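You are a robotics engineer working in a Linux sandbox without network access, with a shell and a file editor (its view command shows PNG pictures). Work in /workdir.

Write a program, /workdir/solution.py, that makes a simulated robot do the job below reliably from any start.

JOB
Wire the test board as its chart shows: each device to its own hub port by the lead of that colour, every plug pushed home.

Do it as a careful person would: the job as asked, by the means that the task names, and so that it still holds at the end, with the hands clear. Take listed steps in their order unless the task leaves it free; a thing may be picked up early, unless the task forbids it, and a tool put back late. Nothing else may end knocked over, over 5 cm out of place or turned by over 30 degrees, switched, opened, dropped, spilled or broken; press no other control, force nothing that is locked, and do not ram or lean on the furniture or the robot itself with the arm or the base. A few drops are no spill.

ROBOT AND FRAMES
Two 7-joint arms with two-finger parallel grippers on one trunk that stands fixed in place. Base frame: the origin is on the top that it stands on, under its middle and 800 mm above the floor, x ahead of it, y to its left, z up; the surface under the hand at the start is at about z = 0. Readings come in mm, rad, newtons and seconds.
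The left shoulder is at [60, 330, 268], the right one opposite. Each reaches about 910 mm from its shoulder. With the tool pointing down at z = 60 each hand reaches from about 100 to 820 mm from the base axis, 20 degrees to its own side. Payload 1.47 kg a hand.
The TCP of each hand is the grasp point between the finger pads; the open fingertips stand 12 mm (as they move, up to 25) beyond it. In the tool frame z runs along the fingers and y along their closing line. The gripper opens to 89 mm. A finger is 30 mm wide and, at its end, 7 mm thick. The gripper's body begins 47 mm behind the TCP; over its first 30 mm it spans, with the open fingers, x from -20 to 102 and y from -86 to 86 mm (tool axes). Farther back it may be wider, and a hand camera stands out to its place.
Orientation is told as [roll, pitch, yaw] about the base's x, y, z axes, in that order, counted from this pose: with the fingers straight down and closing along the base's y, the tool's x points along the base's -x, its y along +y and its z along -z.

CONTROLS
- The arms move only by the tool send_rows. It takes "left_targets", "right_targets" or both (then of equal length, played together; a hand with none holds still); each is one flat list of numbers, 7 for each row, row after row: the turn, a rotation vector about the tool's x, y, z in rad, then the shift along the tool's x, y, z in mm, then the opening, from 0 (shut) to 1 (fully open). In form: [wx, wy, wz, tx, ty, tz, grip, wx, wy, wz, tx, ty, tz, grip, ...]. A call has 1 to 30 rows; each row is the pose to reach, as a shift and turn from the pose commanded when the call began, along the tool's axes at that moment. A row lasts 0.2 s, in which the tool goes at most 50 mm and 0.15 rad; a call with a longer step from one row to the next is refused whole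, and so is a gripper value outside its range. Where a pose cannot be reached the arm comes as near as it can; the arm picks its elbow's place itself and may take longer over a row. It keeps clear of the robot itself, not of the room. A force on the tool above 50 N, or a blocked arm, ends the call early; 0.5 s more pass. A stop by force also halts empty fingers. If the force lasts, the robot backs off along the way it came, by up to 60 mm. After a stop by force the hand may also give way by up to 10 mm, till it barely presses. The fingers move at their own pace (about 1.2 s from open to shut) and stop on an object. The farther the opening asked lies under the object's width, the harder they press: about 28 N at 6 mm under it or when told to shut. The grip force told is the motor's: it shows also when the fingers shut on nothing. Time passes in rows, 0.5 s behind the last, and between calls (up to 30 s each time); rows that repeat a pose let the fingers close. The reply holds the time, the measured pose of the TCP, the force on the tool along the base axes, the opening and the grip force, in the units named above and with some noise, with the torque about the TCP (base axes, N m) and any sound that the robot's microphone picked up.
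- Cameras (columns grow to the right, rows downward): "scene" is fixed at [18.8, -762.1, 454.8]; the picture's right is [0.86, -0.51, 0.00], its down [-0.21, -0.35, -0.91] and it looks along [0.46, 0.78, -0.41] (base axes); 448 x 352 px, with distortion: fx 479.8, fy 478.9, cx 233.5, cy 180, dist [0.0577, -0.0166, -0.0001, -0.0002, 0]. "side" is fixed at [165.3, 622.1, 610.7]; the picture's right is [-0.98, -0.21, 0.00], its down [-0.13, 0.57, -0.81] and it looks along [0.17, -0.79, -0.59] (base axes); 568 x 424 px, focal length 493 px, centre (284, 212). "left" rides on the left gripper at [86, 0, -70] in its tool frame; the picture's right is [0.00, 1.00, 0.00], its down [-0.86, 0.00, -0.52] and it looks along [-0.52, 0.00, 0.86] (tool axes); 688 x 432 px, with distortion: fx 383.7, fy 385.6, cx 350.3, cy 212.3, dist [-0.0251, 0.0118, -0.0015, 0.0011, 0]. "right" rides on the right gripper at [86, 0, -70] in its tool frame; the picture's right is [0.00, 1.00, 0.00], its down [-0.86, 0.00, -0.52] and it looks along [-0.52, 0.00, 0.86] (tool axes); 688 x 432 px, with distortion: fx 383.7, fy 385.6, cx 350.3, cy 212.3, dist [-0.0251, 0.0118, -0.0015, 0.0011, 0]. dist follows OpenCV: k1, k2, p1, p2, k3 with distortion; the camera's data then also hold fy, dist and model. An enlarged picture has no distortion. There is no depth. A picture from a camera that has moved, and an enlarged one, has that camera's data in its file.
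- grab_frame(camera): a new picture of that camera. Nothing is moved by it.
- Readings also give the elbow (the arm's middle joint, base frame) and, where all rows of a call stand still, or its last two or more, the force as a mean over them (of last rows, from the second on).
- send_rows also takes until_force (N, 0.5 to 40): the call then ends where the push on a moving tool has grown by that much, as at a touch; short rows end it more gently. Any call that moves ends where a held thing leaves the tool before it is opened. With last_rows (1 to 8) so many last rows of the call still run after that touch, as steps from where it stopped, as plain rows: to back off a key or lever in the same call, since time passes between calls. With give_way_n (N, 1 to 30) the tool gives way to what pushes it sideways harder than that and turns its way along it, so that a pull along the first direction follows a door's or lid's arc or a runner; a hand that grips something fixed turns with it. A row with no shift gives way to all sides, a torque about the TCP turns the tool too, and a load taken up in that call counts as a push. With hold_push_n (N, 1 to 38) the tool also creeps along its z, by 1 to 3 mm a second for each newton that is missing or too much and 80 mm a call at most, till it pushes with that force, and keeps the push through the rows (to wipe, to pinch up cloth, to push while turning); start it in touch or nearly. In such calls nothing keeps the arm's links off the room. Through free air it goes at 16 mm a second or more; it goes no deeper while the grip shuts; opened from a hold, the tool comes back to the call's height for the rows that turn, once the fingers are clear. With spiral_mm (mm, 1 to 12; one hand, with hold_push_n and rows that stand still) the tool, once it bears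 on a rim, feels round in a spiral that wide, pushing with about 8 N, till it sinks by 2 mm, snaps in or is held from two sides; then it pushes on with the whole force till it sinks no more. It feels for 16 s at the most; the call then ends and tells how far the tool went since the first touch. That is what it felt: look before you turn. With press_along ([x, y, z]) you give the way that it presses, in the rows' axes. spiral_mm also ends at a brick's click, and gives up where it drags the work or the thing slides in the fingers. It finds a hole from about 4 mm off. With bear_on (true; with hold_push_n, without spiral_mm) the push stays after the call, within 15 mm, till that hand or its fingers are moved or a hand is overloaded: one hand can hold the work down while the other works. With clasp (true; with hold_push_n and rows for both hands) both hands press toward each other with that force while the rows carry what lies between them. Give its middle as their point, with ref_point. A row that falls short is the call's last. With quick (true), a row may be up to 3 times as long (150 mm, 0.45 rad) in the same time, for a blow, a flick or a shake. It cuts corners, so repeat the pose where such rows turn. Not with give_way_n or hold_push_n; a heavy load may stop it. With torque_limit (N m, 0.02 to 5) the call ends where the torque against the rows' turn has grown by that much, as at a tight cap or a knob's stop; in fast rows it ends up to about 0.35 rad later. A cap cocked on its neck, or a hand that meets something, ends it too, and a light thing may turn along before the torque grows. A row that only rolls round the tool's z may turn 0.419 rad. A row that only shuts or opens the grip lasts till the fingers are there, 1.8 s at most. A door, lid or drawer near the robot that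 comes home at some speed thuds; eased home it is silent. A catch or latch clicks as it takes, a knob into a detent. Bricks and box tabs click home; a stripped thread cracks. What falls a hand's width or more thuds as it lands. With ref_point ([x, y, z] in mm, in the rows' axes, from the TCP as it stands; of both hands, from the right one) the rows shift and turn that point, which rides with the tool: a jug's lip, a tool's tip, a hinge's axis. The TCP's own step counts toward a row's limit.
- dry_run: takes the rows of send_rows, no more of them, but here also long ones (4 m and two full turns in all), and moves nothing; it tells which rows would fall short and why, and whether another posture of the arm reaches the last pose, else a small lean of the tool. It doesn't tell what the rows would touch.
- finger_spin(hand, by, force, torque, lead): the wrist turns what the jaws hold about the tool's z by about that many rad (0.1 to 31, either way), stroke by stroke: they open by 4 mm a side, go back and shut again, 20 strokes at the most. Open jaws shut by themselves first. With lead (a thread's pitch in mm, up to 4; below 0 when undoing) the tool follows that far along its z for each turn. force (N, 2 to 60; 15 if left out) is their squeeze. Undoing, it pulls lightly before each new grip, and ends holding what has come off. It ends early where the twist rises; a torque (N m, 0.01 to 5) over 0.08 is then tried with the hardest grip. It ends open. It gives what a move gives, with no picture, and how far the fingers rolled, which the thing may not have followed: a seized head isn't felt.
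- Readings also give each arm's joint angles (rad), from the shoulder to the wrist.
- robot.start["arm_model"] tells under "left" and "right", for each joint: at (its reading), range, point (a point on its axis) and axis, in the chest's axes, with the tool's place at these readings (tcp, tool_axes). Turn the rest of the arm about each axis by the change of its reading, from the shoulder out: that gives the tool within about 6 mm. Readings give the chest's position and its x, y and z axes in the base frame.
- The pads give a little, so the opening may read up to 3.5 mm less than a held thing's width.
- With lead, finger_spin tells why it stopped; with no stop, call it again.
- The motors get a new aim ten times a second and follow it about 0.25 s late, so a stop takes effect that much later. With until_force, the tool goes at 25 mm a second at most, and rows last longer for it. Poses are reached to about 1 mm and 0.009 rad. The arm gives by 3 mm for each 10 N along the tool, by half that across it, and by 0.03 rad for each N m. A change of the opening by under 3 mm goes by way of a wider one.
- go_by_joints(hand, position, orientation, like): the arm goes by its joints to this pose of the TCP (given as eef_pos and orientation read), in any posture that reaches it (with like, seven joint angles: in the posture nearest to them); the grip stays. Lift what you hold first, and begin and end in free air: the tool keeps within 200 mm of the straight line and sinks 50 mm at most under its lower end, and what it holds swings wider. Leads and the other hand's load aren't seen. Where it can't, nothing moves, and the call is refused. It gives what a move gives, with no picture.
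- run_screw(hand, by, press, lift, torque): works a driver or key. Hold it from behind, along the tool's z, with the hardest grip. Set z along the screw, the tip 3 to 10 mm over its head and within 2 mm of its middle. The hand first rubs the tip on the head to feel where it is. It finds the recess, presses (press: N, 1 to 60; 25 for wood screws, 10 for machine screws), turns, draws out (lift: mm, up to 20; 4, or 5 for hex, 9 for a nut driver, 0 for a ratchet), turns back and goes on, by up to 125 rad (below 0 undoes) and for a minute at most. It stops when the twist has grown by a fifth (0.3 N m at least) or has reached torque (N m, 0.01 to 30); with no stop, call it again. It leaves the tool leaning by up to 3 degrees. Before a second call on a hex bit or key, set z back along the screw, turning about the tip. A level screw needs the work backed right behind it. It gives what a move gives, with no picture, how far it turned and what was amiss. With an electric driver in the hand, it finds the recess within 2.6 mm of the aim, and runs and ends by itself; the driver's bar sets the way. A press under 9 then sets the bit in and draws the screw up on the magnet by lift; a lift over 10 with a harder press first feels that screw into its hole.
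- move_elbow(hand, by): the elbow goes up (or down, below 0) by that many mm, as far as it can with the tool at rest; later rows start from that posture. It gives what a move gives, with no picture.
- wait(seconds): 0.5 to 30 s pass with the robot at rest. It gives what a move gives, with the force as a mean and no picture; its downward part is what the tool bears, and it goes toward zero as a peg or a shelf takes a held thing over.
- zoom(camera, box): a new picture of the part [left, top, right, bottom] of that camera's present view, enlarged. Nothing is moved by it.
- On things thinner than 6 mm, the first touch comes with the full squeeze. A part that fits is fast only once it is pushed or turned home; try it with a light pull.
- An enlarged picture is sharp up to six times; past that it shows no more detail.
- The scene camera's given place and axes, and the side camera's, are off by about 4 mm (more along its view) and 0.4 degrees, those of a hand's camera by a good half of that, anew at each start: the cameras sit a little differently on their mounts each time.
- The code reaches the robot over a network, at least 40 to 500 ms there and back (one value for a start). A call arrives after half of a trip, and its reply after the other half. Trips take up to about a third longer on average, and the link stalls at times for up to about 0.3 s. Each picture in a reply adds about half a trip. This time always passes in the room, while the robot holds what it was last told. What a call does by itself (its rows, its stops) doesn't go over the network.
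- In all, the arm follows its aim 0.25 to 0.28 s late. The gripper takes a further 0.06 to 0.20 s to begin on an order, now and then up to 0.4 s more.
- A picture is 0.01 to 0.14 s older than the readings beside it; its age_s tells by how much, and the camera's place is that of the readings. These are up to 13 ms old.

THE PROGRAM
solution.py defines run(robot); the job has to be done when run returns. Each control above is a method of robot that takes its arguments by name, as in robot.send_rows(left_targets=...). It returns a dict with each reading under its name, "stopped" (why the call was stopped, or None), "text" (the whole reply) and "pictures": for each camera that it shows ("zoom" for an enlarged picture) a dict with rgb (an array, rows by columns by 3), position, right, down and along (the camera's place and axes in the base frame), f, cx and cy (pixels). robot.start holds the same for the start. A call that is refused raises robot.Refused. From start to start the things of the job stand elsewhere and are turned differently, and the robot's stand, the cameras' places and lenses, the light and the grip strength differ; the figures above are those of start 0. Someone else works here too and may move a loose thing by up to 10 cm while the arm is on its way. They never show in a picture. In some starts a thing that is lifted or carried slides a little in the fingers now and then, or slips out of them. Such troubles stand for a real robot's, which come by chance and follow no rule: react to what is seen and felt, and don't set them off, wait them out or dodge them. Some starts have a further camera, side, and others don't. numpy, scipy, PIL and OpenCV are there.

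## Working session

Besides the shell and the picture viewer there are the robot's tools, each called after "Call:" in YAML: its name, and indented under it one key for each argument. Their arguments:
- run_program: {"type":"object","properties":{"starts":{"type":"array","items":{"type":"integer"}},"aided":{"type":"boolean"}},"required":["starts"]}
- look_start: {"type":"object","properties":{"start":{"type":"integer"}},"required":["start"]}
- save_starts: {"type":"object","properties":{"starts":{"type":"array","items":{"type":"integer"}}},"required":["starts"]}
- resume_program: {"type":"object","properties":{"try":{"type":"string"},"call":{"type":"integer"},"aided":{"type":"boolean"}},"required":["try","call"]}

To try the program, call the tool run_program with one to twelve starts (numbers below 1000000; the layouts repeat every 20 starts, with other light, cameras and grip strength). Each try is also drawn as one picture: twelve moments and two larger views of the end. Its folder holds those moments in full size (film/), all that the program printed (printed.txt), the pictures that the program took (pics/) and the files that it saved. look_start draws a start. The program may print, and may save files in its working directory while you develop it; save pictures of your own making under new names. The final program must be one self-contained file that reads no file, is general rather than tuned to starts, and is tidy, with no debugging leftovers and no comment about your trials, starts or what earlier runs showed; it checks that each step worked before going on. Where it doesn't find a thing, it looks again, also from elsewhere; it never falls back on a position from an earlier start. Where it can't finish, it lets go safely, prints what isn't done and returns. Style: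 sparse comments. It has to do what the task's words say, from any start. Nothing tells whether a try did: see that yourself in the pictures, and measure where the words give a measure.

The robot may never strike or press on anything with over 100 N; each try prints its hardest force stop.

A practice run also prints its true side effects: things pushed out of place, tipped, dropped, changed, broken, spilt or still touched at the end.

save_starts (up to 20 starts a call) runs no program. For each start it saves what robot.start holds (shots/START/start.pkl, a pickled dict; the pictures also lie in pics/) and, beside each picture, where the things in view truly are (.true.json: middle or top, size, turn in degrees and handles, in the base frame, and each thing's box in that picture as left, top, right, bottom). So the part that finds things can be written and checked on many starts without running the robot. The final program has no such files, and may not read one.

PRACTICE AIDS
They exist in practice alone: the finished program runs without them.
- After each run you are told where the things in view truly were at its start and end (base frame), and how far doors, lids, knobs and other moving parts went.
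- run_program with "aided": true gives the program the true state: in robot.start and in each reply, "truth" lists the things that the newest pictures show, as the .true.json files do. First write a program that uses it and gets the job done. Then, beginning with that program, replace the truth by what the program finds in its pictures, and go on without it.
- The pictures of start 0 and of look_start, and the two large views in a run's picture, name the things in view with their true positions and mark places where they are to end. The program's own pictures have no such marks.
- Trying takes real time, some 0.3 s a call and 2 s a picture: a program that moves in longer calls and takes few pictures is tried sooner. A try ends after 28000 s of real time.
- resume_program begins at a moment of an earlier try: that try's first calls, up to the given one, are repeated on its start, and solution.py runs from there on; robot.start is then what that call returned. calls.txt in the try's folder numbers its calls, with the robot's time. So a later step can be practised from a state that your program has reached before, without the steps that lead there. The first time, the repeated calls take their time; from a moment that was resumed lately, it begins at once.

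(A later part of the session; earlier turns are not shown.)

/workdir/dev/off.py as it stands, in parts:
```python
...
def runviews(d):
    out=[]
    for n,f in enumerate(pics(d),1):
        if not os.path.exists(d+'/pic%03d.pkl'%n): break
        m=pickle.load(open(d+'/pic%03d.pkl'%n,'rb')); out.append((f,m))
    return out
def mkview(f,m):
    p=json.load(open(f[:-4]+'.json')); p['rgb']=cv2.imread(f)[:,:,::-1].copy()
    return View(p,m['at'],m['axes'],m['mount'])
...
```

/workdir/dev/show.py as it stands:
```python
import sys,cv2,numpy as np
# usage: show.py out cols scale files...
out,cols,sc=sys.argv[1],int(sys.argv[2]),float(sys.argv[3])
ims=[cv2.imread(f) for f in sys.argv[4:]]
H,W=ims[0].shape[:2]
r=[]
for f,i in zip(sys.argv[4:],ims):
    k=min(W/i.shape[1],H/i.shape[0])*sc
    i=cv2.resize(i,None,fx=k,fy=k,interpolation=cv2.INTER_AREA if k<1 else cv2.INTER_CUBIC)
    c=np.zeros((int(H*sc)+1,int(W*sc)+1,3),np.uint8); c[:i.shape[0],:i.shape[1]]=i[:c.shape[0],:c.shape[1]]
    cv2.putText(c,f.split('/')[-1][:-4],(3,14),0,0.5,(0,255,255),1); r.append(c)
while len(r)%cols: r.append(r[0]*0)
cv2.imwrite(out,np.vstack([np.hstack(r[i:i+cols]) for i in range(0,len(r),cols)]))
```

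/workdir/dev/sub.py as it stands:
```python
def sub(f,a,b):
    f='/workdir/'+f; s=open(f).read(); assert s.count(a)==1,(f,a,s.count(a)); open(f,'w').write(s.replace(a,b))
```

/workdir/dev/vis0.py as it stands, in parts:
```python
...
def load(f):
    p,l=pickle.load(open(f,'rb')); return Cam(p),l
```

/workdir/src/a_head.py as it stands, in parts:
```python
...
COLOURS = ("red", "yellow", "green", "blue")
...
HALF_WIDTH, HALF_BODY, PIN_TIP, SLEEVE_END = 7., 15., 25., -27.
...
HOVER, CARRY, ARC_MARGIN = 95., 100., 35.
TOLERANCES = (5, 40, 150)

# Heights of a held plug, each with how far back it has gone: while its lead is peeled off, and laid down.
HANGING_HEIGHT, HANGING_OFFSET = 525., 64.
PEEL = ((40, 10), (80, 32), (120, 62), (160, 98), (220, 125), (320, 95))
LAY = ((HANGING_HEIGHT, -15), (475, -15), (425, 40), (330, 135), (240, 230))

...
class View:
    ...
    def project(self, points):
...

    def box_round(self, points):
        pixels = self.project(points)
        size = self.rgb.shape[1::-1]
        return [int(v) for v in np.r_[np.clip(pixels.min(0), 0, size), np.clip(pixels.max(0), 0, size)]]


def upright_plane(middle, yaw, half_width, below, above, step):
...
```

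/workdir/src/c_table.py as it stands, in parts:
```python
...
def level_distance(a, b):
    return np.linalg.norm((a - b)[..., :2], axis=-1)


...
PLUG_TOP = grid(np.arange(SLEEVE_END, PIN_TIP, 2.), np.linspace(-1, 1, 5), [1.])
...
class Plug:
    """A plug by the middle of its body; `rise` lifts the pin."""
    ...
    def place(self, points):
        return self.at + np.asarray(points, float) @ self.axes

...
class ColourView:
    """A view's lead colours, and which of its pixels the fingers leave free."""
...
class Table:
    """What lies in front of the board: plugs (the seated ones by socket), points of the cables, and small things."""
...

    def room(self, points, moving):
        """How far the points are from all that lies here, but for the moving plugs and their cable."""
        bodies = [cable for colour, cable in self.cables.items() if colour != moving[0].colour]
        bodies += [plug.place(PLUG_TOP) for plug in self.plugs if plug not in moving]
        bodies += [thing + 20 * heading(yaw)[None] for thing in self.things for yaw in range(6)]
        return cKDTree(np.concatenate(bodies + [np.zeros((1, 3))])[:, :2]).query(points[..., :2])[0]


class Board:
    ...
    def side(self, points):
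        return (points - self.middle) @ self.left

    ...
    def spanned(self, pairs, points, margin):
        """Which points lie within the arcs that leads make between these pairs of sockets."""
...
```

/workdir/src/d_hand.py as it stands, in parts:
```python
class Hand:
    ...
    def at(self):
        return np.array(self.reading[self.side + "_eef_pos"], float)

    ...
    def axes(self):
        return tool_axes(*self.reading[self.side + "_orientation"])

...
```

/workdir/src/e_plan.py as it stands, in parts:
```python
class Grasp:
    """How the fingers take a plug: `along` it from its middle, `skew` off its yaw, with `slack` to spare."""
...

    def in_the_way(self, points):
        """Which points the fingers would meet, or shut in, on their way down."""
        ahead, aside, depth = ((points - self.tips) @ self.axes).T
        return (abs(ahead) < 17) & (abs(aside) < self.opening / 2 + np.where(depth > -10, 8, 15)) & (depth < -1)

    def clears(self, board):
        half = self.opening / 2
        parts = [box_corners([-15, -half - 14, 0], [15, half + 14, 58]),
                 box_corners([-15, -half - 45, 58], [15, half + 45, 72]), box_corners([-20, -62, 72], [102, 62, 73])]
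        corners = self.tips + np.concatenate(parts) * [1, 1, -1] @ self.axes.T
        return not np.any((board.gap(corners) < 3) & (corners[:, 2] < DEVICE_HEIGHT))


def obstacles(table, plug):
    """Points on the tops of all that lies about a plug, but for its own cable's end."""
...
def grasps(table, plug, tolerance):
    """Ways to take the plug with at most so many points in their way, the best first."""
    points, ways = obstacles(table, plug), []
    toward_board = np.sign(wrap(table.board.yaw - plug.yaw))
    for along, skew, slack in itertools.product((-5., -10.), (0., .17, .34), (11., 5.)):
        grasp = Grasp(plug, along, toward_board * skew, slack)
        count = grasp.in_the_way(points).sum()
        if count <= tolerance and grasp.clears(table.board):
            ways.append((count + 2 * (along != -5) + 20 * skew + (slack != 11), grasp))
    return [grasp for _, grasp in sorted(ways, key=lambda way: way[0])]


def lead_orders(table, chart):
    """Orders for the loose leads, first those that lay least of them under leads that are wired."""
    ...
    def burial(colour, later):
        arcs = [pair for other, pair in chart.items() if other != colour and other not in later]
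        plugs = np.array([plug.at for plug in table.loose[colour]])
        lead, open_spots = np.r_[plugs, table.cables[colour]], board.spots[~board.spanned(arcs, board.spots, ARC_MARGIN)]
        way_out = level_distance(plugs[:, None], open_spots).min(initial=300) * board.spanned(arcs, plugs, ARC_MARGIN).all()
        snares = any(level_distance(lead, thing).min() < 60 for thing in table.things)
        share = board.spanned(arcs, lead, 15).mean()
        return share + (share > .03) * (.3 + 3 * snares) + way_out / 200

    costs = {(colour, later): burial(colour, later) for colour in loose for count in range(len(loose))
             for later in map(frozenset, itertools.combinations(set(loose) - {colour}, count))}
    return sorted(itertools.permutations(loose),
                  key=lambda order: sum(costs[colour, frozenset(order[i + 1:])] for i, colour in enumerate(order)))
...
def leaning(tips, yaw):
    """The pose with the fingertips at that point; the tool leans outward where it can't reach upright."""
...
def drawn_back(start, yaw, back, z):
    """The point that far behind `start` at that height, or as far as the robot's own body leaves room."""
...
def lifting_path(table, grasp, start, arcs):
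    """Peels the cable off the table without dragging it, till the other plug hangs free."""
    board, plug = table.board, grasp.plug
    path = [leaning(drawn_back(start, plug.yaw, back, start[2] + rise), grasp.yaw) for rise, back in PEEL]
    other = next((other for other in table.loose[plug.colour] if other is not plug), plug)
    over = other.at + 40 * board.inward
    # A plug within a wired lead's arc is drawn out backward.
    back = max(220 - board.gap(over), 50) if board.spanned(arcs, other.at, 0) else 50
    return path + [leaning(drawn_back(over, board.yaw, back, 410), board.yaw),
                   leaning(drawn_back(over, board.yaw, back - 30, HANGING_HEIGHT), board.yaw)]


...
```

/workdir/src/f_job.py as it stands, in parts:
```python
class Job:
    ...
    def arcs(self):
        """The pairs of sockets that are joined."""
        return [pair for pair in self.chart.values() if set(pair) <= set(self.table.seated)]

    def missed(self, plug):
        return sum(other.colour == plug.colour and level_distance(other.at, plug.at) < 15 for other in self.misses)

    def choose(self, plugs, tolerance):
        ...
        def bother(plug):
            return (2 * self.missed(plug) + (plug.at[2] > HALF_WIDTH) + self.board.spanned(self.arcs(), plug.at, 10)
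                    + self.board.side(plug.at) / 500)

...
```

View /workdir/v/a.png

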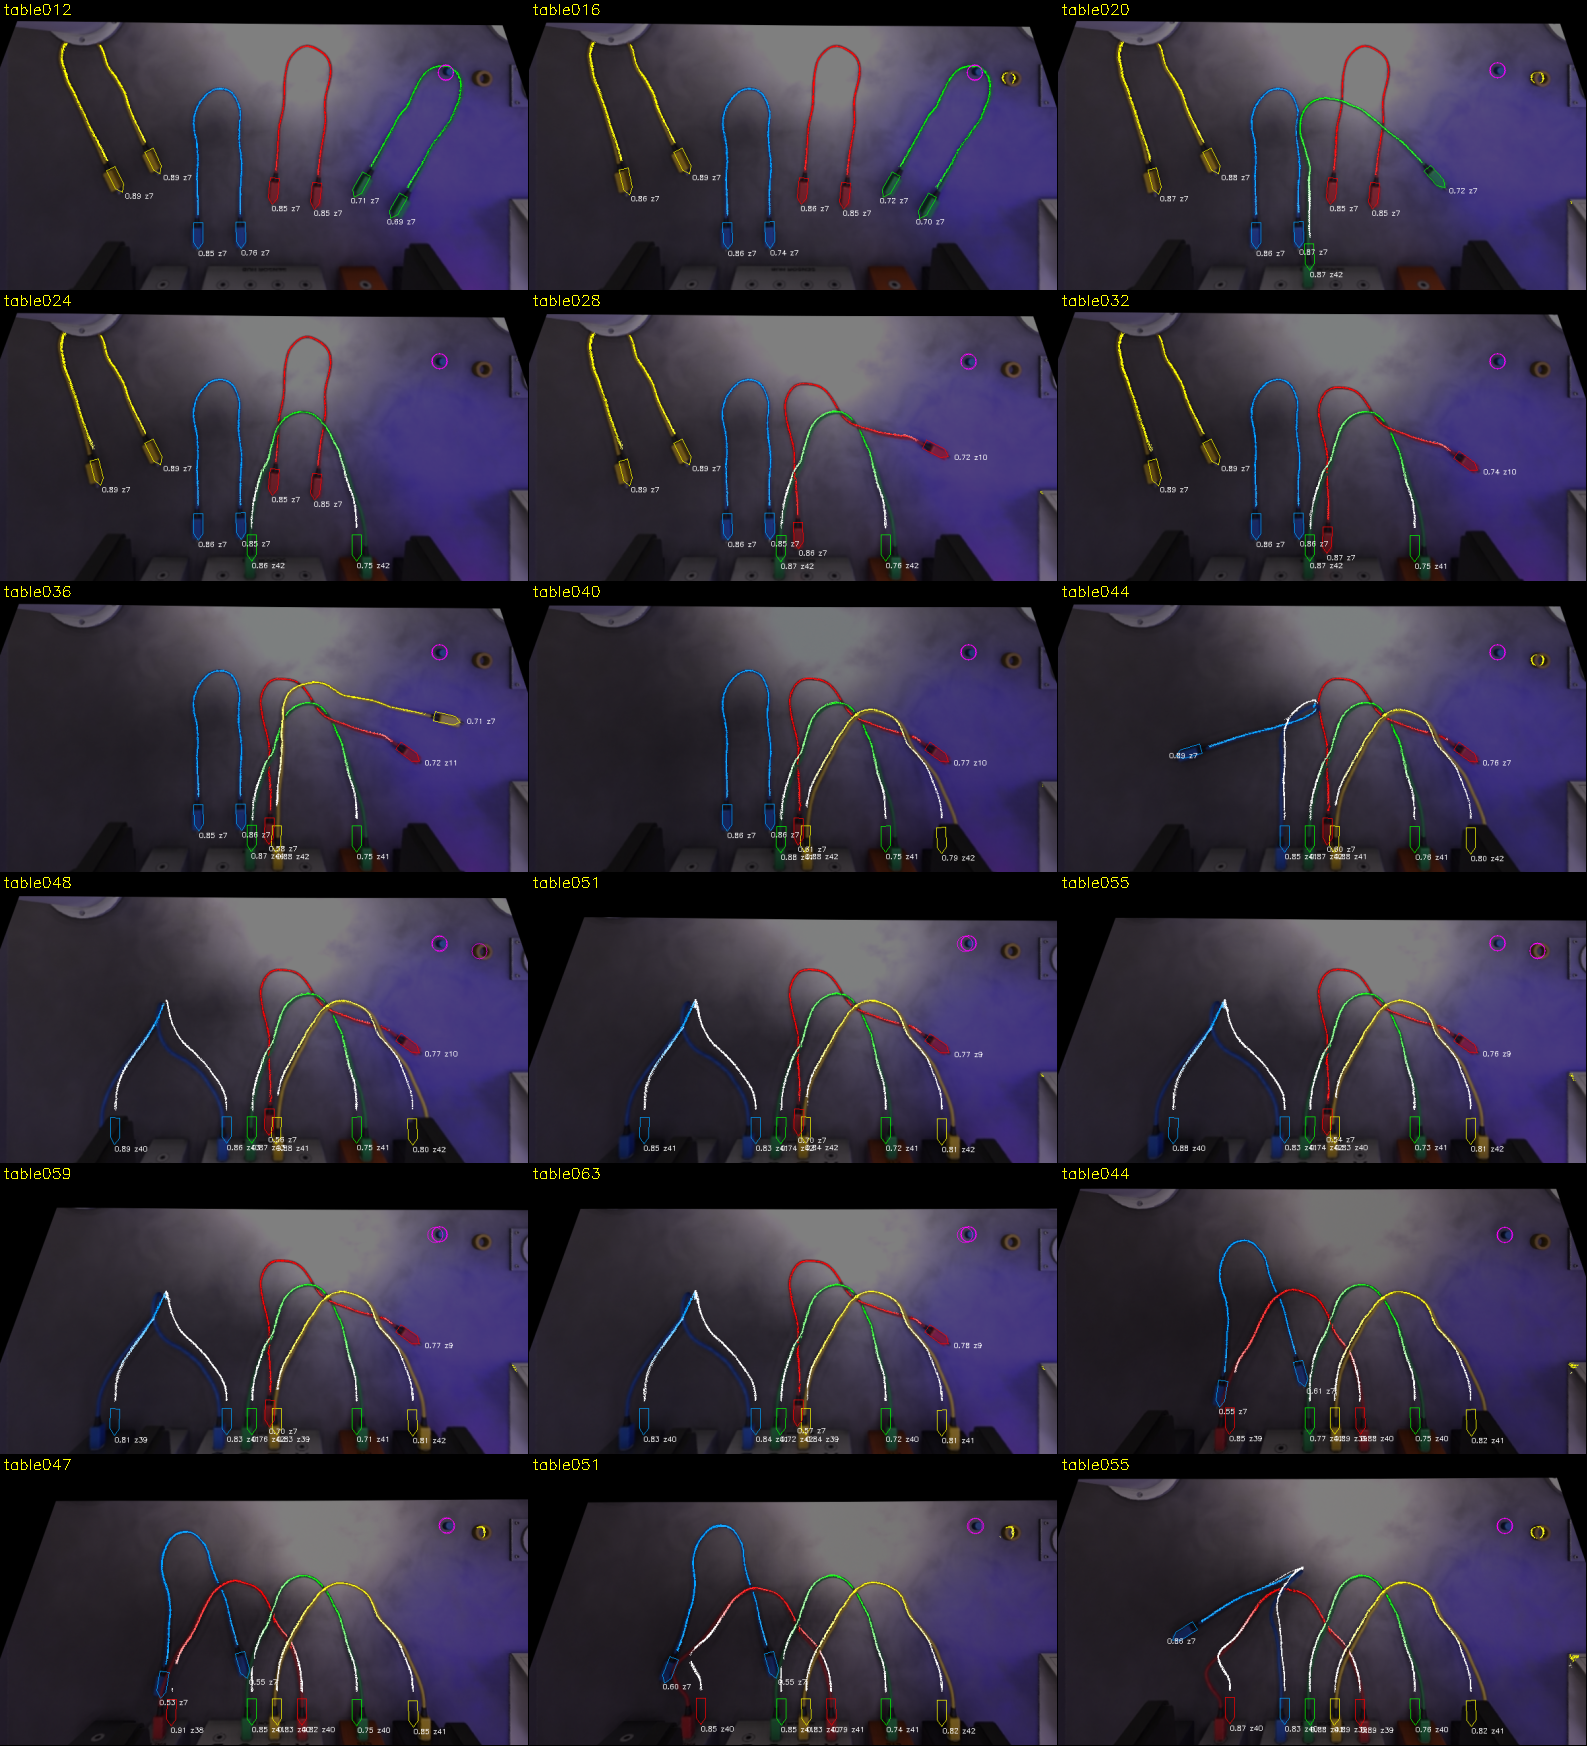

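```bash
cd /workdir && cat dev/t10.py; cat > dev/t13.py <<'E'
exec(open('/workdir/dev/off.py').read())
CH={'red':(2,6),'yellow':(3,0),'green':(4,1),'blue':(5,7)}
def loadtable(f):
    d=pickle.load(open(f,'rb')); T=Table.__new__(Table); T.board=Board(d['sockets'])
    mk=lambda v: Plug(v['colour'],v['at'],v['yaw'],v['rise'],v['match'])
    T.seated={k:mk(v) for k,v in d['seated'].items()}; P=[mk(v) for v in d['plugs']]
    T.loose={c:[p for p in P if p.colour==c] for c in COLOURS}; T.plugs=list(T.seated.values())+P; T.cables=d['cables']; T.things=d['things']
    return T
if __name__=='__main__':
    T=loadtable('/workdir/runs/010_start2/table048.pkl')
    for p in T.loose['red']:
        print(p.at,p.yaw,[ (Grasp(p,a,0,s).in_the_way(obstacles(T,p)).sum()) for a in (-5,-10) for s in (11,5)], [len(grasps(T,p,t)) for t in TOLERANCES])
        o=obstacles(T,p); o=o[Grasp(p).in_the_way(o)]; print(((o-p.at)@p.axes.T)[::max(1,len(o)//8)])
E
python3 dev/t13.py; grep -nE "^table|dry" runs/010_start2/log.txt | cut -c1-150 | sed -n 9,16p; grep -n dry runs/010_start2/calls.txt | wc -l; sed -n 205,225p runs/010_start2/calls.txt | cut -c1-150
```

```text
exec(open('/workdir/dev/off.py').read())
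import time
CH={'red':(2,6),'yellow':(3,0),'green':(4,1),'blue':(5,7)}
class T0(Table):
    def __init__(s,f):
        d=pickle.load(open(f,'rb')); s.board=Board(d['sockets']); mk=lambda v:Plug(v['colour'],v['at'],v['yaw'])
        P=[mk(v) for v in d['plugs']]; s.seated={}; s.plugs=P; s.loose={c:[p for p in P if p.colour==c] for c in COLOURS}; s.cables=d['cables']
        s.things=[b for b in d['things'] if sum(level_distance(b,o)<10 for o in d['things'])>1 and all(level_distance(b,p.at)>35 for p in P)]
seen=set()
for f in sorted(glob.glob('/workdir/runs/00[789]*/table012.pkl')):
    k=int(f.split('start')[1].split('/')[0])%20
    if k in seen: continue
    seen.add(k); T=T0(f); t=time.time(); O=lead_orders(T,CH)
    s,pl=landing(T,O[0][0],CH[O[0][0]])
    Y=min(T.loose['yellow'],key=lambda p:p.at[1]); r=resting_place(T,Y,Y.at,[CH[c] for c in O[0][:O[0].index('yellow')]])
    print(k,[''.join(c[0] for c in o) for o in O[:4]],s,pl.at.round(),round(pl.yaw,2),'Y',Y.at.round(),'->',r.at.round(),round(r.yaw,2),len(T.things),'%.2f'%(time.time()-t))
for d in ('009_start0','009_start12','009_start58','009_start20'):
    V=runviews('/workdir/runs/'+d); so,mount=pickle.load(open('/workdir/runs/'+d+'/cal.pkl','rb')); B=Board(so)
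    views=[mkview(f,m).remounted(mount) for f,m in V[:9]]
    print(read_chart(views[8],views[:8],so))
    looks=[ColourView(mkview(f,m),m['width']) for f,m in V[-3:]]
    seated={}
    for c,pair in CH.items():
        for s in pair:
            p=fit_plug(looks,B.home(c,s),flat=False)
            if p.match>.4 and np.linalg.norm(p.at-B.home(c,s).at)<6: seated[s]=p
    t=time.time(); T=Table(looks,B,seated); print(sorted(seated),[plugerr(p,V[-2][1]['truth']) for c in T.loose.values() for p in c],[t.round() for t in T.things],time.time()-t)
[311.34 155.79   9.68] 0.9424777960769379 [np.int64(211), np.int64(151), np.int64(234), np.int64(185)] [0, 0, 0]
[[-21.19 -21.06  16.52]
 [ -1.45 -27.38  22.53]
 [-21.72 -21.65  20.52]
 [ -4.14 -25.36  20.52]
 [ -6.68 -20.54  18.52]
 [-18.62 -18.5   20.52]
 [  7.5  -26.68  22.53]
 [ -7.19 -21.04  22.53]
 [  8.63 -26.2   22.53]]
[426.55 -51.36   7.  ] -0.037499999999999645 [np.int64(167), np.int64(135), np.int64(172), np.int64(133)] [0, 0, 2]
[[-14.74   6.14  38.65]
 [ -6.74   6.31  38.65]
 [  1.31   3.98  41.15]
 [  9.31   4.15  41.15]
 [ -8.52 -24.38  40.41]
 [  5.53 -26.33  42.91]
 [-18.79   8.56  35.15]
 [-18.38 -23.51  33.2 ]
 [-16.55 -25.72  37.2 ]]
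299:table 44 r 0.76 [ 0  1 -2] 0@[311. 156.] | r 0.60 [0 1 0] 1@[427. -51.] | b 0.89 [0 0 0] 2@[ 311. -258.] things [array([161., 207.,   6.]), array(
331:table 48 r 0.77 [0 1 1] 0@[311. 156.] | r 0.56 [0 1 0] -0@[427. -51.] things [array([172., 267.,   6.]), array([172., 267.,   6.]), array([161., 2
346:table 51 r 0.77 [0 1 0] 0@[311. 156.] | r 0.70 [0 1 0] 0@[427. -51.] things [array([160., 206.,   6.]), array([161., 207.,   6.]), array([162., 20
371:table 55 r 0.76 [0 1 0] 0@[311. 156.] | r 0.54 [-1  1  0] -1@[426. -51.] things [array([171., 267.,   6.]), array([172., 267.,   6.]), array([160.
396:table 59 r 0.77 [0 1 0] -0@[312. 156.] | r 0.70 [0 1 0] 0@[427. -51.] things [array([161., 205.,   6.]), array([160., 207.,   6.]), array([162., 2
421:table 63 r 0.78 [0 1 0] -0@[311. 156.] | r 0.57 [-1  0  0] -1@[426. -52.] things [array([160., 206.,   6.]), array([161., 207.,   6.]), array([162
449:table 67 r 0.77 [0 1 0] 0@[311. 156.] | r 0.56 [-1  1  0] -0@[426. -51.] things [array([160., 206.,   6.]), array([161., 207.,   6.])]
477:table 71 r 0.78 [0 1 1] 0@[311. 156.] | r 0.60 [-1  1  0] 0@[426. -51.] things [array([160., 206.,   6.]), array([161., 207.,   6.])]
23
205 524.2 s send_rows
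206 525.0 s send_rows
207 526.3 s send_rows
208 527.9 s send_rows
209 530.2 s send_rows
210 530.3 s grab_frame
211 532.3 s send_rows
212 532.5 s grab_frame
213 534.4 s go_by_joints
214 536.1 s send_rows
215 536.3 s grab_frame
216 540.9 s send_rows
217 541.1 s grab_frame
218 543.1 s send_rows
219 543.2 s grab_frame
220 545.0 s send_rows
221 545.2 s grab_frame
222 547.4 s dry_run
223 550.0 s send_rows
224 550.2 s grab_frame
225 551.2 s send_rows
```

```bash
cd /workdir && grep -A13 "STEP aside blue" runs/010_start12/log.txt | cut -c1-170 | tail -8; grep -E "^table" runs/010_start12/log.txt | sed -E 's/things.*//' | grep -oE "b 0[^|]*" | tr '\n' ';' | cut -c1-900; echo; python3 dev/show.py v/a.png 3 0.66 $(ls runs/010_start12/table*.png | sed -n 1,6p)  $(ls runs/010_start13/table*.png | sed -n '1,3p;7,9p')
```

```text
   mv 81.8 r [ 359.5 -161.5   30.5] rpy [ 0.01 -0.    0.12] err [-0.1  0.6  0.6] [-7. -2.  1.] F [-0.3  0.3  0.3] w 24.7 {'until_force': 3.0} 
   mv 83.2 r [ 359.4 -161.2   30.8] rpy [ 0.01 -0.    0.12] err [-0.2  0.3  0.2] [-4. -1. -1.] F [ 0.9 -0.2  0.8] w 14.1  
   mv 90.8 r [ 378.9 -266.4   91. ] rpy [ 0.    0.   -0.49] err [-0.1  0.2  0.2] [ 0.  2. -4.] F [0.  0.  0.1] w 14.1 {'until_force': 7.0} 
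   mv 93.8 r [ 378.9 -266.4   32. ] rpy [-0.   0.  -0.5] err [0.3 0.2 0.6] [1. 0. 3.] F [-0.2 -0.3 -0.3] w 14.1 {'until_force': 3.0} 
   mv 94.6 r [ 379.2 -266.2   32.6] rpy [-0.   0.  -0.5] err [0.  0.  0.1] [0. 0. 1.] F [ 0.4  0.8 -0.3] w 14.1  
   mv 96.3 r [ 379.2 -266.2   32.7] rpy [-0.   0.  -0.5] err [0. 0. 0.] [0. 0. 1.] F [ 0.  -1.2 -0.6] w 24.3  
   mv 97.8 r [ 379.2 -266.2  102.7] rpy [ 0.  -0.  -0.5] err [ 0.9 -1.   0.2] [-1. -2.  0.] F [0.7 0.3 0.1] w 24.3  
   mv 100.0 r [ 278.5 -229.5  370. ] rpy [0.   0.27 0.  ] err [ 2.2  0.2 -0.2] [ 1. -1. -2.] F [0.3 0.3 0. ] w 88.7  
b 0.82 [-1  1  0] -0@[ 364. -161.] ;b 0.81 [-2  0  0] 0@[365. -93.] ;b 0.83 [-1  1  0] -1@[ 364. -161.] ;b 0.82 [-2  1  0] 0@[365. -92.] ;b 0.85 [-1  0  0] -1@[ 383. -268.] ;b 0.81 [-1  1  0] 0@[367. -93.] ;b 0.85 [-1  1  0] -1@[ 384. -268.] ;b 0.81 [-1  1  0] -0@[367. -93.] ;b 0.83 [-1  0  0] -1@[ 384. -268.] ;b 0.81 [-1  1  0] -0@[367. -93.] ;b 0.85 [-1  0  0] -1@[ 384. -268.] ;b 0.85 [-2  0  0] -1@[ 383. -268.] ;b 0.61 [-2  1  0] -0@[366. -93.] ;b 0.60 [-3  0  0] -0@[366. -93.] ;b 0.56 [-2  1  0] 1@[ 396. -212.] ;b 0.61 [-2  0  0] -0@[367. -93.] ;b 0.55 [-2  1  0] 2@[ 396. -212.] ;b 0.55 [-2  0  0] -0@[367. -93.] ;b 0.53 [-1  0  0] 0@[ 397. -213.] ;b 0.60 [-1  0  0] -0@[ 375. -245.] ;b 0.55 [-2  0  0] -0@[367. -92.] ;b 0.86 [-1  1  0] -159@[ 320. -265.] ;
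```

View /workdir/v/a.png

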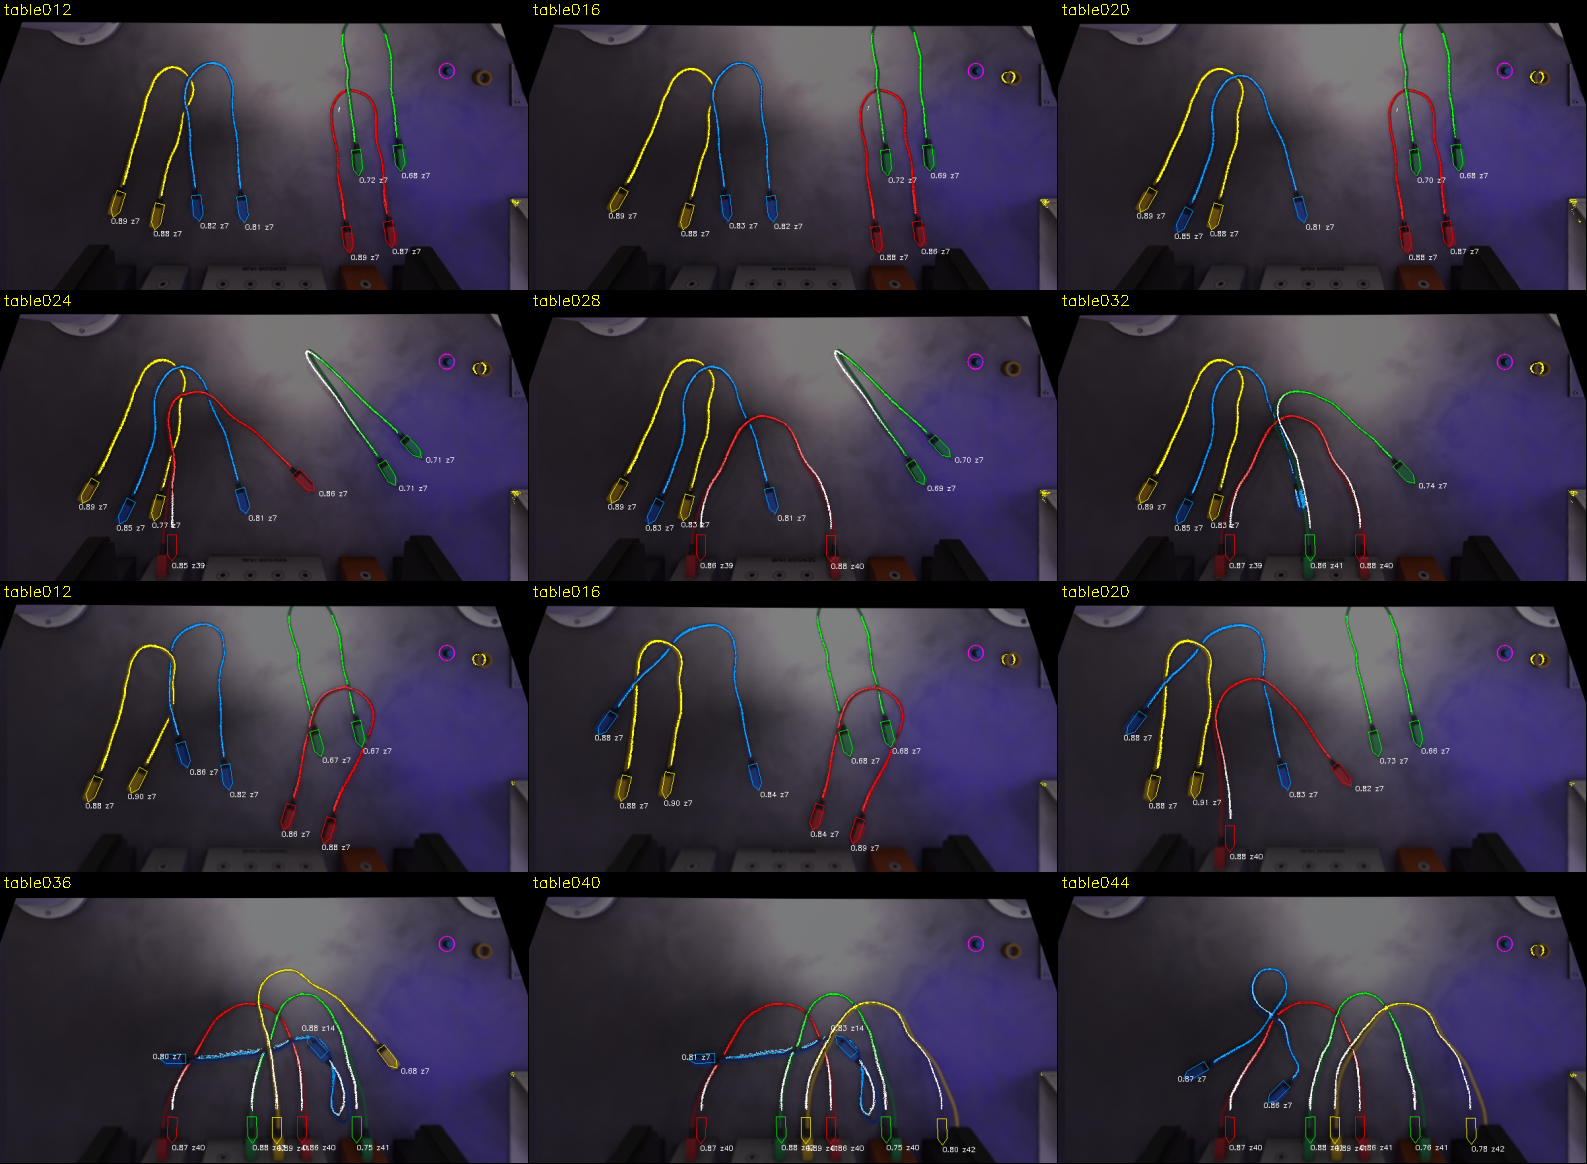

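```bash
cd /workdir && cat > dev/t14.py <<'E'
__name__='x'; exec(open('/workdir/dev/t13.py').read())
for f in sorted(glob.glob('/workdir/runs/010_*/table01[26].pkl'))+sorted(glob.glob('/workdir/runs/007_*/table012.pkl')):
    try: T=loadtable(f)
    except Exception as e: continue
    if T.seated: continue
    O=lead_orders(T,CH)
    print(f[14:],[''.join(c[0] for c in o) for o in O[:4]],[len(grasps(T,p,5)) for p in T.loose['blue']],[t.round() for t in T.things][:5:2])
E
python3 dev/t14.py; grep -n "dry" runs/010_start2/calls.txt | head -5
```

```text
010_start0/table012.pkl ['brgy', 'gybr', 'rgyb', 'bgry'] [12, 12] [array([161., 216.,   6.])]
010_start0/table016.pkl ['gybr', 'gyrb', 'brgy', 'ybrg'] [12, 12] [array([161., 216.,   6.])]
010_start1/table012.pkl ['rgyb', 'gybr', 'ybrg', 'rygb'] [12, 12] [array([162., 218.,   6.])]
010_start1/table016.pkl ['rgyb', 'rygb', 'rybg', 'gybr'] [12, 12] [array([162., 218.,   6.])]
010_start12/table012.pkl ['brgy', 'rgyb', 'gybr', 'bryg'] [12, 12] [array([160., 217.,   6.])]
010_start12/table016.pkl ['rgyb', 'gybr', 'rygb', 'rybg'] [12, 12] [array([161., 218.,   6.])]
010_start13/table012.pkl ['rgyb', 'rygb', 'rybg', 'gybr'] [12, 12] [array([162., 267.,   6.])]
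010_start13/table016.pkl ['rgyb', 'rygb', 'rybg', 'gybr'] [12, 12] [array([162., 267.,   6.])]
010_start14/table012.pkl ['rgyb', 'rygb', 'rybg', 'gybr'] [12, 12] [array([162., 116.,   6.])]
010_start14/table016.pkl ['gybr', 'ybrg', 'ygbr', 'ybgr'] [12, 12] [array([ 303., -403.,    6.]), array([163., 116.,   6.])]
010_start16/table012.pkl ['brgy', 'bryg', 'rgyb', 'rbgy'] [12, 12] [array([162., 164.,   6.])]
010_start16/table016.pkl ['rgyb', 'rybg', 'rygb', 'brgy'] [12, 12] [array([162., 165.,   6.])]
010_start18/table012.pkl ['brgy', 'rgyb', 'gybr', 'rgby'] [12, 12] [array([161., 215.,   6.])]
010_start18/table016.pkl ['gybr', 'gyrb', 'brgy', 'rgyb'] [12, 12] [array([162., 218.,   6.])]
010_start19/table012.pkl ['rgyb', 'ybrg', 'rygb', 'rybg'] [12, 12] [array([163., 268.,   6.])]
010_start2/table012.pkl ['brgy', 'gybr', 'rgyb', 'gbry'] [12, 12] [array([163., 216.,   6.])]
010_start2/table016.pkl ['gybr', 'rgyb', 'gryb', 'gyrb'] [12, 12] [array([164., 216.,   6.])]
010_start3/table012.pkl ['brgy', 'bryg', 'rgyb', 'bgry'] [12, 12] [array([162., 215.,   6.])]
010_start3/table016.pkl ['rgyb', 'gybr', 'rygb', 'rybg'] [12, 12] [array([162., 216.,   6.])]
27:27 45.0 s dry_run
28:28 45.2 s dry_run
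46:46 77.2 s dry_run
69:69 161.1 s dry_run
89:89 198.1 s dry_run
```

```bash
cd /workdir && cp -r src dev/src_v2 && python3 - <<'E'
exec(open('/workdir/dev/sub.py').read())
sub('src/a_head.py','''
    def box_round(self, points):
        pixels = self.project(points)
        size = self.rgb.shape[1::-1]
        return [int(v) for v in np.r_[np.clip(pixels.min(0), 0, size), np.clip(pixels.max(0), 0, size)]]
''','')
sub('src/a_head.py','''# Heights of a held plug, each with how far back it has gone: while its lead is peeled off, and laid down.
HANGING_HEIGHT, HANGING_OFFSET = 525., 64.
PEEL = ((40, 10), (80, 32), (120, 62), (160, 98), (220, 125), (320, 95))
''','''# Heights of a held plug with how far it has gone back (and across), as its lead is peeled off and laid down.
HANGING_HEIGHT, HANGING_OFFSET = 525., 64.
PEEL = ((40, 10, 0), (80, 32, 0), (120, 62, 15), (160, 90, 50), (200, 110, 100), (260, 110, 130), (330, 90, 130))
''')
sub('src/e_plan.py','''    def in_the_way(self, points):
        """Which points the fingers would meet, or shut in, on their way down."""
        ahead, aside, depth = ((points - self.tips) @ self.axes).T
        return (abs(ahead) < 17) & (abs(aside) < self.opening / 2 + np.where(depth > -10, 8, 15)) & (depth < -1)
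''','''    def in_the_way(self, points):
        """How many points the fingers would meet, or shut in, on their way down; those they only brush count little."""
        ahead, aside, depth = ((points - self.tips) @ self.axes).T
        outside = (abs(aside) - self.opening / 2)[(abs(ahead) < 17) & (depth < -1)]
        high = depth[(abs(ahead) < 17) & (depth < -1)] < -10
        return (outside < 8).sum() + .1 * (high & (outside < 15)).sum()
''')
sub('src/e_plan.py','''    points, ways = obstacles(table, plug), []
    toward_board''','''    points, ways = obstacles(table, plug), []
    fast = [other.place(PLUG_TOP) for other in table.seated.values() if level_distance(other.at, plug.at) > 6 or plug.at[2] < 30]
    toward_board''')
sub('src/e_plan.py','''        count = grasp.in_the_way(points).sum()
        if count <= tolerance and grasp.clears(table.board):''','''        count = grasp.in_the_way(points)
        if count <= tolerance and grasp.clears(table.board) and not any(map(grasp.in_the_way, fast)):''')
sub('src/e_plan.py','''    fast = [other.place(PLUG_TOP) for other in table.seated.values() if level_distance(other.at, plug.at) > 6 or plug.at[2] < 30]
''','''    seated = [other.place(PLUG_TOP) for other in table.seated.values()]
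''')
sub('src/e_plan.py','in_the_way, fast))','in_the_way, seated))')
sub('src/e_plan.py','''        plugs = np.array([plug.at for plug in table.loose[colour]])
        lead, open_spots = np.r_[plugs, table.cables[colour]], board.spots[~board.spanned(arcs, board.spots, ARC_MARGIN)]
        way_out = level_distance(plugs[:, None], open_spots).min(initial=300) * board.spanned(arcs, plugs, ARC_MARGIN).all()
        snares = any(level_distance(lead, thing).min() < 60 for thing in table.things)
        share = board.spanned(arcs, lead, 15).mean()
        return share + (share > .03) * (.3 + 3 * snares) + way_out / 200
''','''        plugs = np.array([plug.at for plug in table.loose[colour]])
        shares = np.array([board.spanned([pair], np.r_[plugs, table.cables[colour]], 15).mean() for pair in arcs])
        cost = shares.sum() + .3 * (shares > .03).sum()
        if board.spanned(arcs, plugs, ARC_MARGIN).all():
            spots = board.spots[~board.spanned(arcs, board.spots, ARC_MARGIN)]
            others = [board.side(plug.at) for other in loose if other != colour for plug in table.loose[other]]
            passed = sum((board.side(plugs)[:, None] < side) != (board.side(spots) < side) for side in others)
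            cost += np.min(level_distance(plugs[:, None], spots) / 200 + .5 * passed, initial=3.)
        return cost
''')
sub('src/e_plan.py','''    path = [leaning(drawn_back(start, plug.yaw, back, start[2] + rise), grasp.yaw) for rise, back in PEEL]
    other = next((other for other in table.loose[plug.colour] if other is not plug), plug)
''','''    other = next((other for other in table.loose[plug.colour] if other is not plug), plug)
    # Carried across its partner, the plug folds the loop open, clear of anything that stands in it.
    sideways = plug.axes[1] * np.clip((other.at - plug.at) @ plug.axes[1] / 40, -1, 1)
    path = [leaning(drawn_back(start + across * sideways, plug.yaw, back, start[2] + rise), grasp.yaw)
            for rise, back, across in PEEL]
''')
sub('src/f_job.py','''                    + self.board.side(plug.at) / 500)''','''                    - abs(self.board.side(plug.at)) / 500)''')
E
python3 dev/t14.py
```

```text
010_start0/table012.pkl ['ybrg', 'brgy', 'bryg', 'ybgr'] [12, 12] [array([161., 216.,   6.])]
010_start0/table016.pkl ['brgy', 'ybrg', 'bryg', 'byrg'] [12, 12] [array([161., 216.,   6.])]
010_start1/table012.pkl ['brgy', 'rgyb', 'bryg', 'rgby'] [12, 12] [array([162., 218.,   6.])]
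010_start1/table016.pkl ['brgy', 'rgyb', 'rgby', 'rbgy'] [12, 12] [array([162., 218.,   6.])]
010_start12/table012.pkl ['brgy', 'rgyb', 'bryg', 'gbry'] [12, 12] [array([160., 217.,   6.])]
010_start12/table016.pkl ['brgy', 'bryg', 'rgyb', 'gbry'] [12, 12] [array([161., 218.,   6.])]
010_start13/table012.pkl ['brgy', 'rgyb', 'rgby', 'rbgy'] [12, 12] [array([162., 267.,   6.])]
010_start13/table016.pkl ['rgyb', 'brgy', 'rgby', 'rbgy'] [12, 12] [array([162., 267.,   6.])]
010_start14/table012.pkl ['brgy', 'rgyb', 'bryg', 'rgby'] [12, 12] [array([162., 116.,   6.])]
010_start14/table016.pkl ['rgyb', 'brgy', 'rygb', 'rybg'] [12, 12] [array([ 303., -403.,    6.]), array([163., 116.,   6.])]
010_start16/table012.pkl ['brgy', 'bgry', 'bryg', 'gbry'] [12, 12] [array([162., 164.,   6.])]
010_start16/table016.pkl ['brgy', 'bgry', 'bryg', 'gbry'] [12, 12] [array([162., 165.,   6.])]
010_start18/table012.pkl ['brgy', 'rgyb', 'ybrg', 'bryg'] [12, 12] [array([161., 215.,   6.])]
010_start18/table016.pkl ['brgy', 'bryg', 'rgyb', 'ybrg'] [12, 12] [array([162., 218.,   6.])]
010_start19/table012.pkl ['brgy', 'bryg', 'rybg', 'ybrg'] [12, 12] [array([163., 268.,   6.])]
010_start2/table012.pkl ['brgy', 'bryg', 'ybrg', 'rgyb'] [12, 12] [array([163., 216.,   6.])]
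010_start2/table016.pkl ['brgy', 'bryg', 'ybrg', 'rgyb'] [12, 12] [array([164., 216.,   6.])]
010_start3/table012.pkl ['brgy', 'rgyb', 'bgry', 'gbry'] [12, 12] [array([162., 215.,   6.])]
010_start3/table016.pkl ['brgy', 'bgry', 'gbry', 'rgyb'] [12, 12] [array([162., 216.,   6.])]
```

```bash
cd /workdir && python3 - <<'E'
exec(open('/workdir/dev/sub.py').read())
sub('src/c_table.py','''    def room(self, points, moving):''','''    def snares(self, colour):
        """Whether a small thing stands in or near the lead's loop."""
        cable = self.cables[colour]
        return any((level_distance(cable, thing) < 75).sum() > .1 * len(cable) for thing in self.things)

    def room(self, points, moving):''')
sub('src/e_plan.py','''        cost = shares.sum() + .3 * (shares > .03).sum()
''','''        cost = shares.sum() + (shares > .03).sum() * (2 if table.snares(colour) else .3)
''')
sub('src/e_plan.py','''    # Carried across its partner, the plug folds the loop open, clear of anything that stands in it.
    sideways = plug.axes[1] * np.clip((other.at - plug.at) @ plug.axes[1] / 40, -1, 1)
''','''    # Carried well across its partner, the plug folds the loop open and away from a thing that stands in it.
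    sideways = plug.axes[1] * np.clip((other.at - plug.at) @ plug.axes[1] / 40, -1, 1) * (1 if table.snares(plug.colour) else .4)
''')
sub('src/f_job.py','''            return (2 * self.missed(plug) + (plug.at[2] > HALF_WIDTH) + self.board.spanned(self.arcs(), plug.at, 10)
                    - abs(self.board.side(plug.at)) / 500)''','''            side = self.board.side(plug.at)
            return (2 * self.missed(plug) + (plug.at[2] > HALF_WIDTH) + self.board.spanned(self.arcs(), plug.at, 10)
                    + (-abs(side) / 20 if self.table.snares(plug.colour) else side / 500))''')
E
cat > dev/t15.py <<'E'
exec(open('/workdir/dev/off.py').read())
CH={'red':(2,6),'yellow':(3,0),'green':(4,1),'blue':(5,7)}
from multiprocessing import Pool
def one(d):
    try:
        V=runviews(d); so=pickle.load(open(sorted(glob.glob(d+'/table*.pkl'))[0],'rb'))['sockets']; B=Board(so)
        n=int(sorted(glob.glob(d+'/table*.pkl'))[0][-7:-4])
        T=Table([ColourView(mkview(f,m),m['width']) for f,m in V[n-3:n]],B,{})
    except Exception as e: return d[14:]+' '+repr(e)[:50]
    cap=np.array([t['centre'] for f,m in V[n-3:n] for t in m['truth'] if 'capsule' in t['name']][0])
    near=level_distance(T.cables['green'],cap).min()
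    return '%s %s things %d blobs@cap %d near %.0f snares %s shares %s'%(d[14:],''.join(c[0] for c in lead_orders(T,CH)[0]),len(T.things),sum(level_distance(b,cap)<12 for b in T.blobs),near,''.join(c[0] for c in COLOURS if T.snares(c)),np.array([(level_distance(T.cables[c],cap)<75).mean() for c in ('green','yellow','blue')]))
with Pool(8) as p: print('\n'.join(p.map(one,sorted(glob.glob('/workdir/runs/00[789]_*')+glob.glob('/workdir/runs/010_*')))))
E
nproc; python3 dev/t15.py
```

```text
2
007_start0 ValueError('not enough values to unpack (expected 
007_start1 ValueError('not enough values to unpack (expected 
007_start12 ValueError('not enough values to unpack (expected 
007_start13 ValueError('not enough values to unpack (expected 
007_start14 ValueError('not enough values to unpack (expected 
007_start18 ValueError('not enough values to unpack (expected 
007_start3 ValueError('not enough values to unpack (expected 
007_start7 ValueError('not enough values to unpack (expected 
008_start20 brgy things 2 blobs@cap 2 near 31 snares g shares [0.64 0.07 0.  ]
008_start22 brgy things 2 blobs@cap 2 near 7 snares g shares [0.44 0.07 0.  ]
008_start38 brgy things 2 blobs@cap 2 near 6 snares g shares [0.47 0.05 0.  ]
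008_start39 brgy things 2 blobs@cap 2 near 27 snares g shares [0.67 0.05 0.  ]
008_start40 brgy things 2 blobs@cap 2 near 30 snares g shares [0.65 0.05 0.  ]
008_start42 brgy things 2 blobs@cap 2 near 8 snares g shares [0.43 0.06 0.  ]
008_start58 brgy things 2 blobs@cap 2 near 7 snares g shares [0.44 0.   0.  ]
008_start59 brgy things 2 blobs@cap 2 near 28 snares g shares [0.68 0.   0.  ]
009_start0 brgy things 2 blobs@cap 2 near 30 snares g shares [0.63 0.   0.  ]
009_start12 brgy things 2 blobs@cap 2 near 81 snares  shares [0. 0. 0.]
009_start18 brgy things 2 blobs@cap 2 near 7 snares g shares [0.45 0.   0.  ]
009_start20 brgy things 2 blobs@cap 2 near 31 snares g shares [0.64 0.06 0.  ]
009_start32 brgy things 2 blobs@cap 2 near 83 snares  shares [0. 0. 0.]
009_start38 brgy things 2 blobs@cap 2 near 6 snares g shares [0.46 0.04 0.  ]
009_start40 brgy things 2 blobs@cap 2 near 30 snares g shares [0.65 0.05 0.  ]
009_start52 brgy things 2 blobs@cap 2 near 83 snares  shares [0. 0. 0.]
009_start58 brgy things 2 blobs@cap 2 near 7 snares g shares [0.44 0.   0.  ]
010_start0 brgy things 2 blobs@cap 2 near 31 snares g shares [0.63 0.   0.  ]
010_start1 brgy things 2 blobs@cap 2 near 60 snares g shares [0.14 0.04 0.  ]
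010_start12 brgy things 2 blobs@cap 2 near 81 snares  shares [0. 0. 0.]
010_start13 brgy things 2 blobs@cap 2 near 155 snares  shares [0.   0.05 0.  ]
010_start14 brgy things 2 blobs@cap 2 near 110 snares  shares [0.   0.06 0.  ]
010_start16 brgy things 2 blobs@cap 2 near 85 snares  shares [0. 0. 0.]
010_start18 brgy things 2 blobs@cap 2 near 7 snares g shares [0.45 0.   0.  ]
010_start19 brgy things 2 blobs@cap 2 near 30 snares g shares [0.65 0.04 0.  ]
010_start2 brgy things 2 blobs@cap 2 near 7 snares g shares [0.44 0.   0.  ]
010_start3 brgy things 2 blobs@cap 2 near 131 snares  shares [0. 0. 0.]
```

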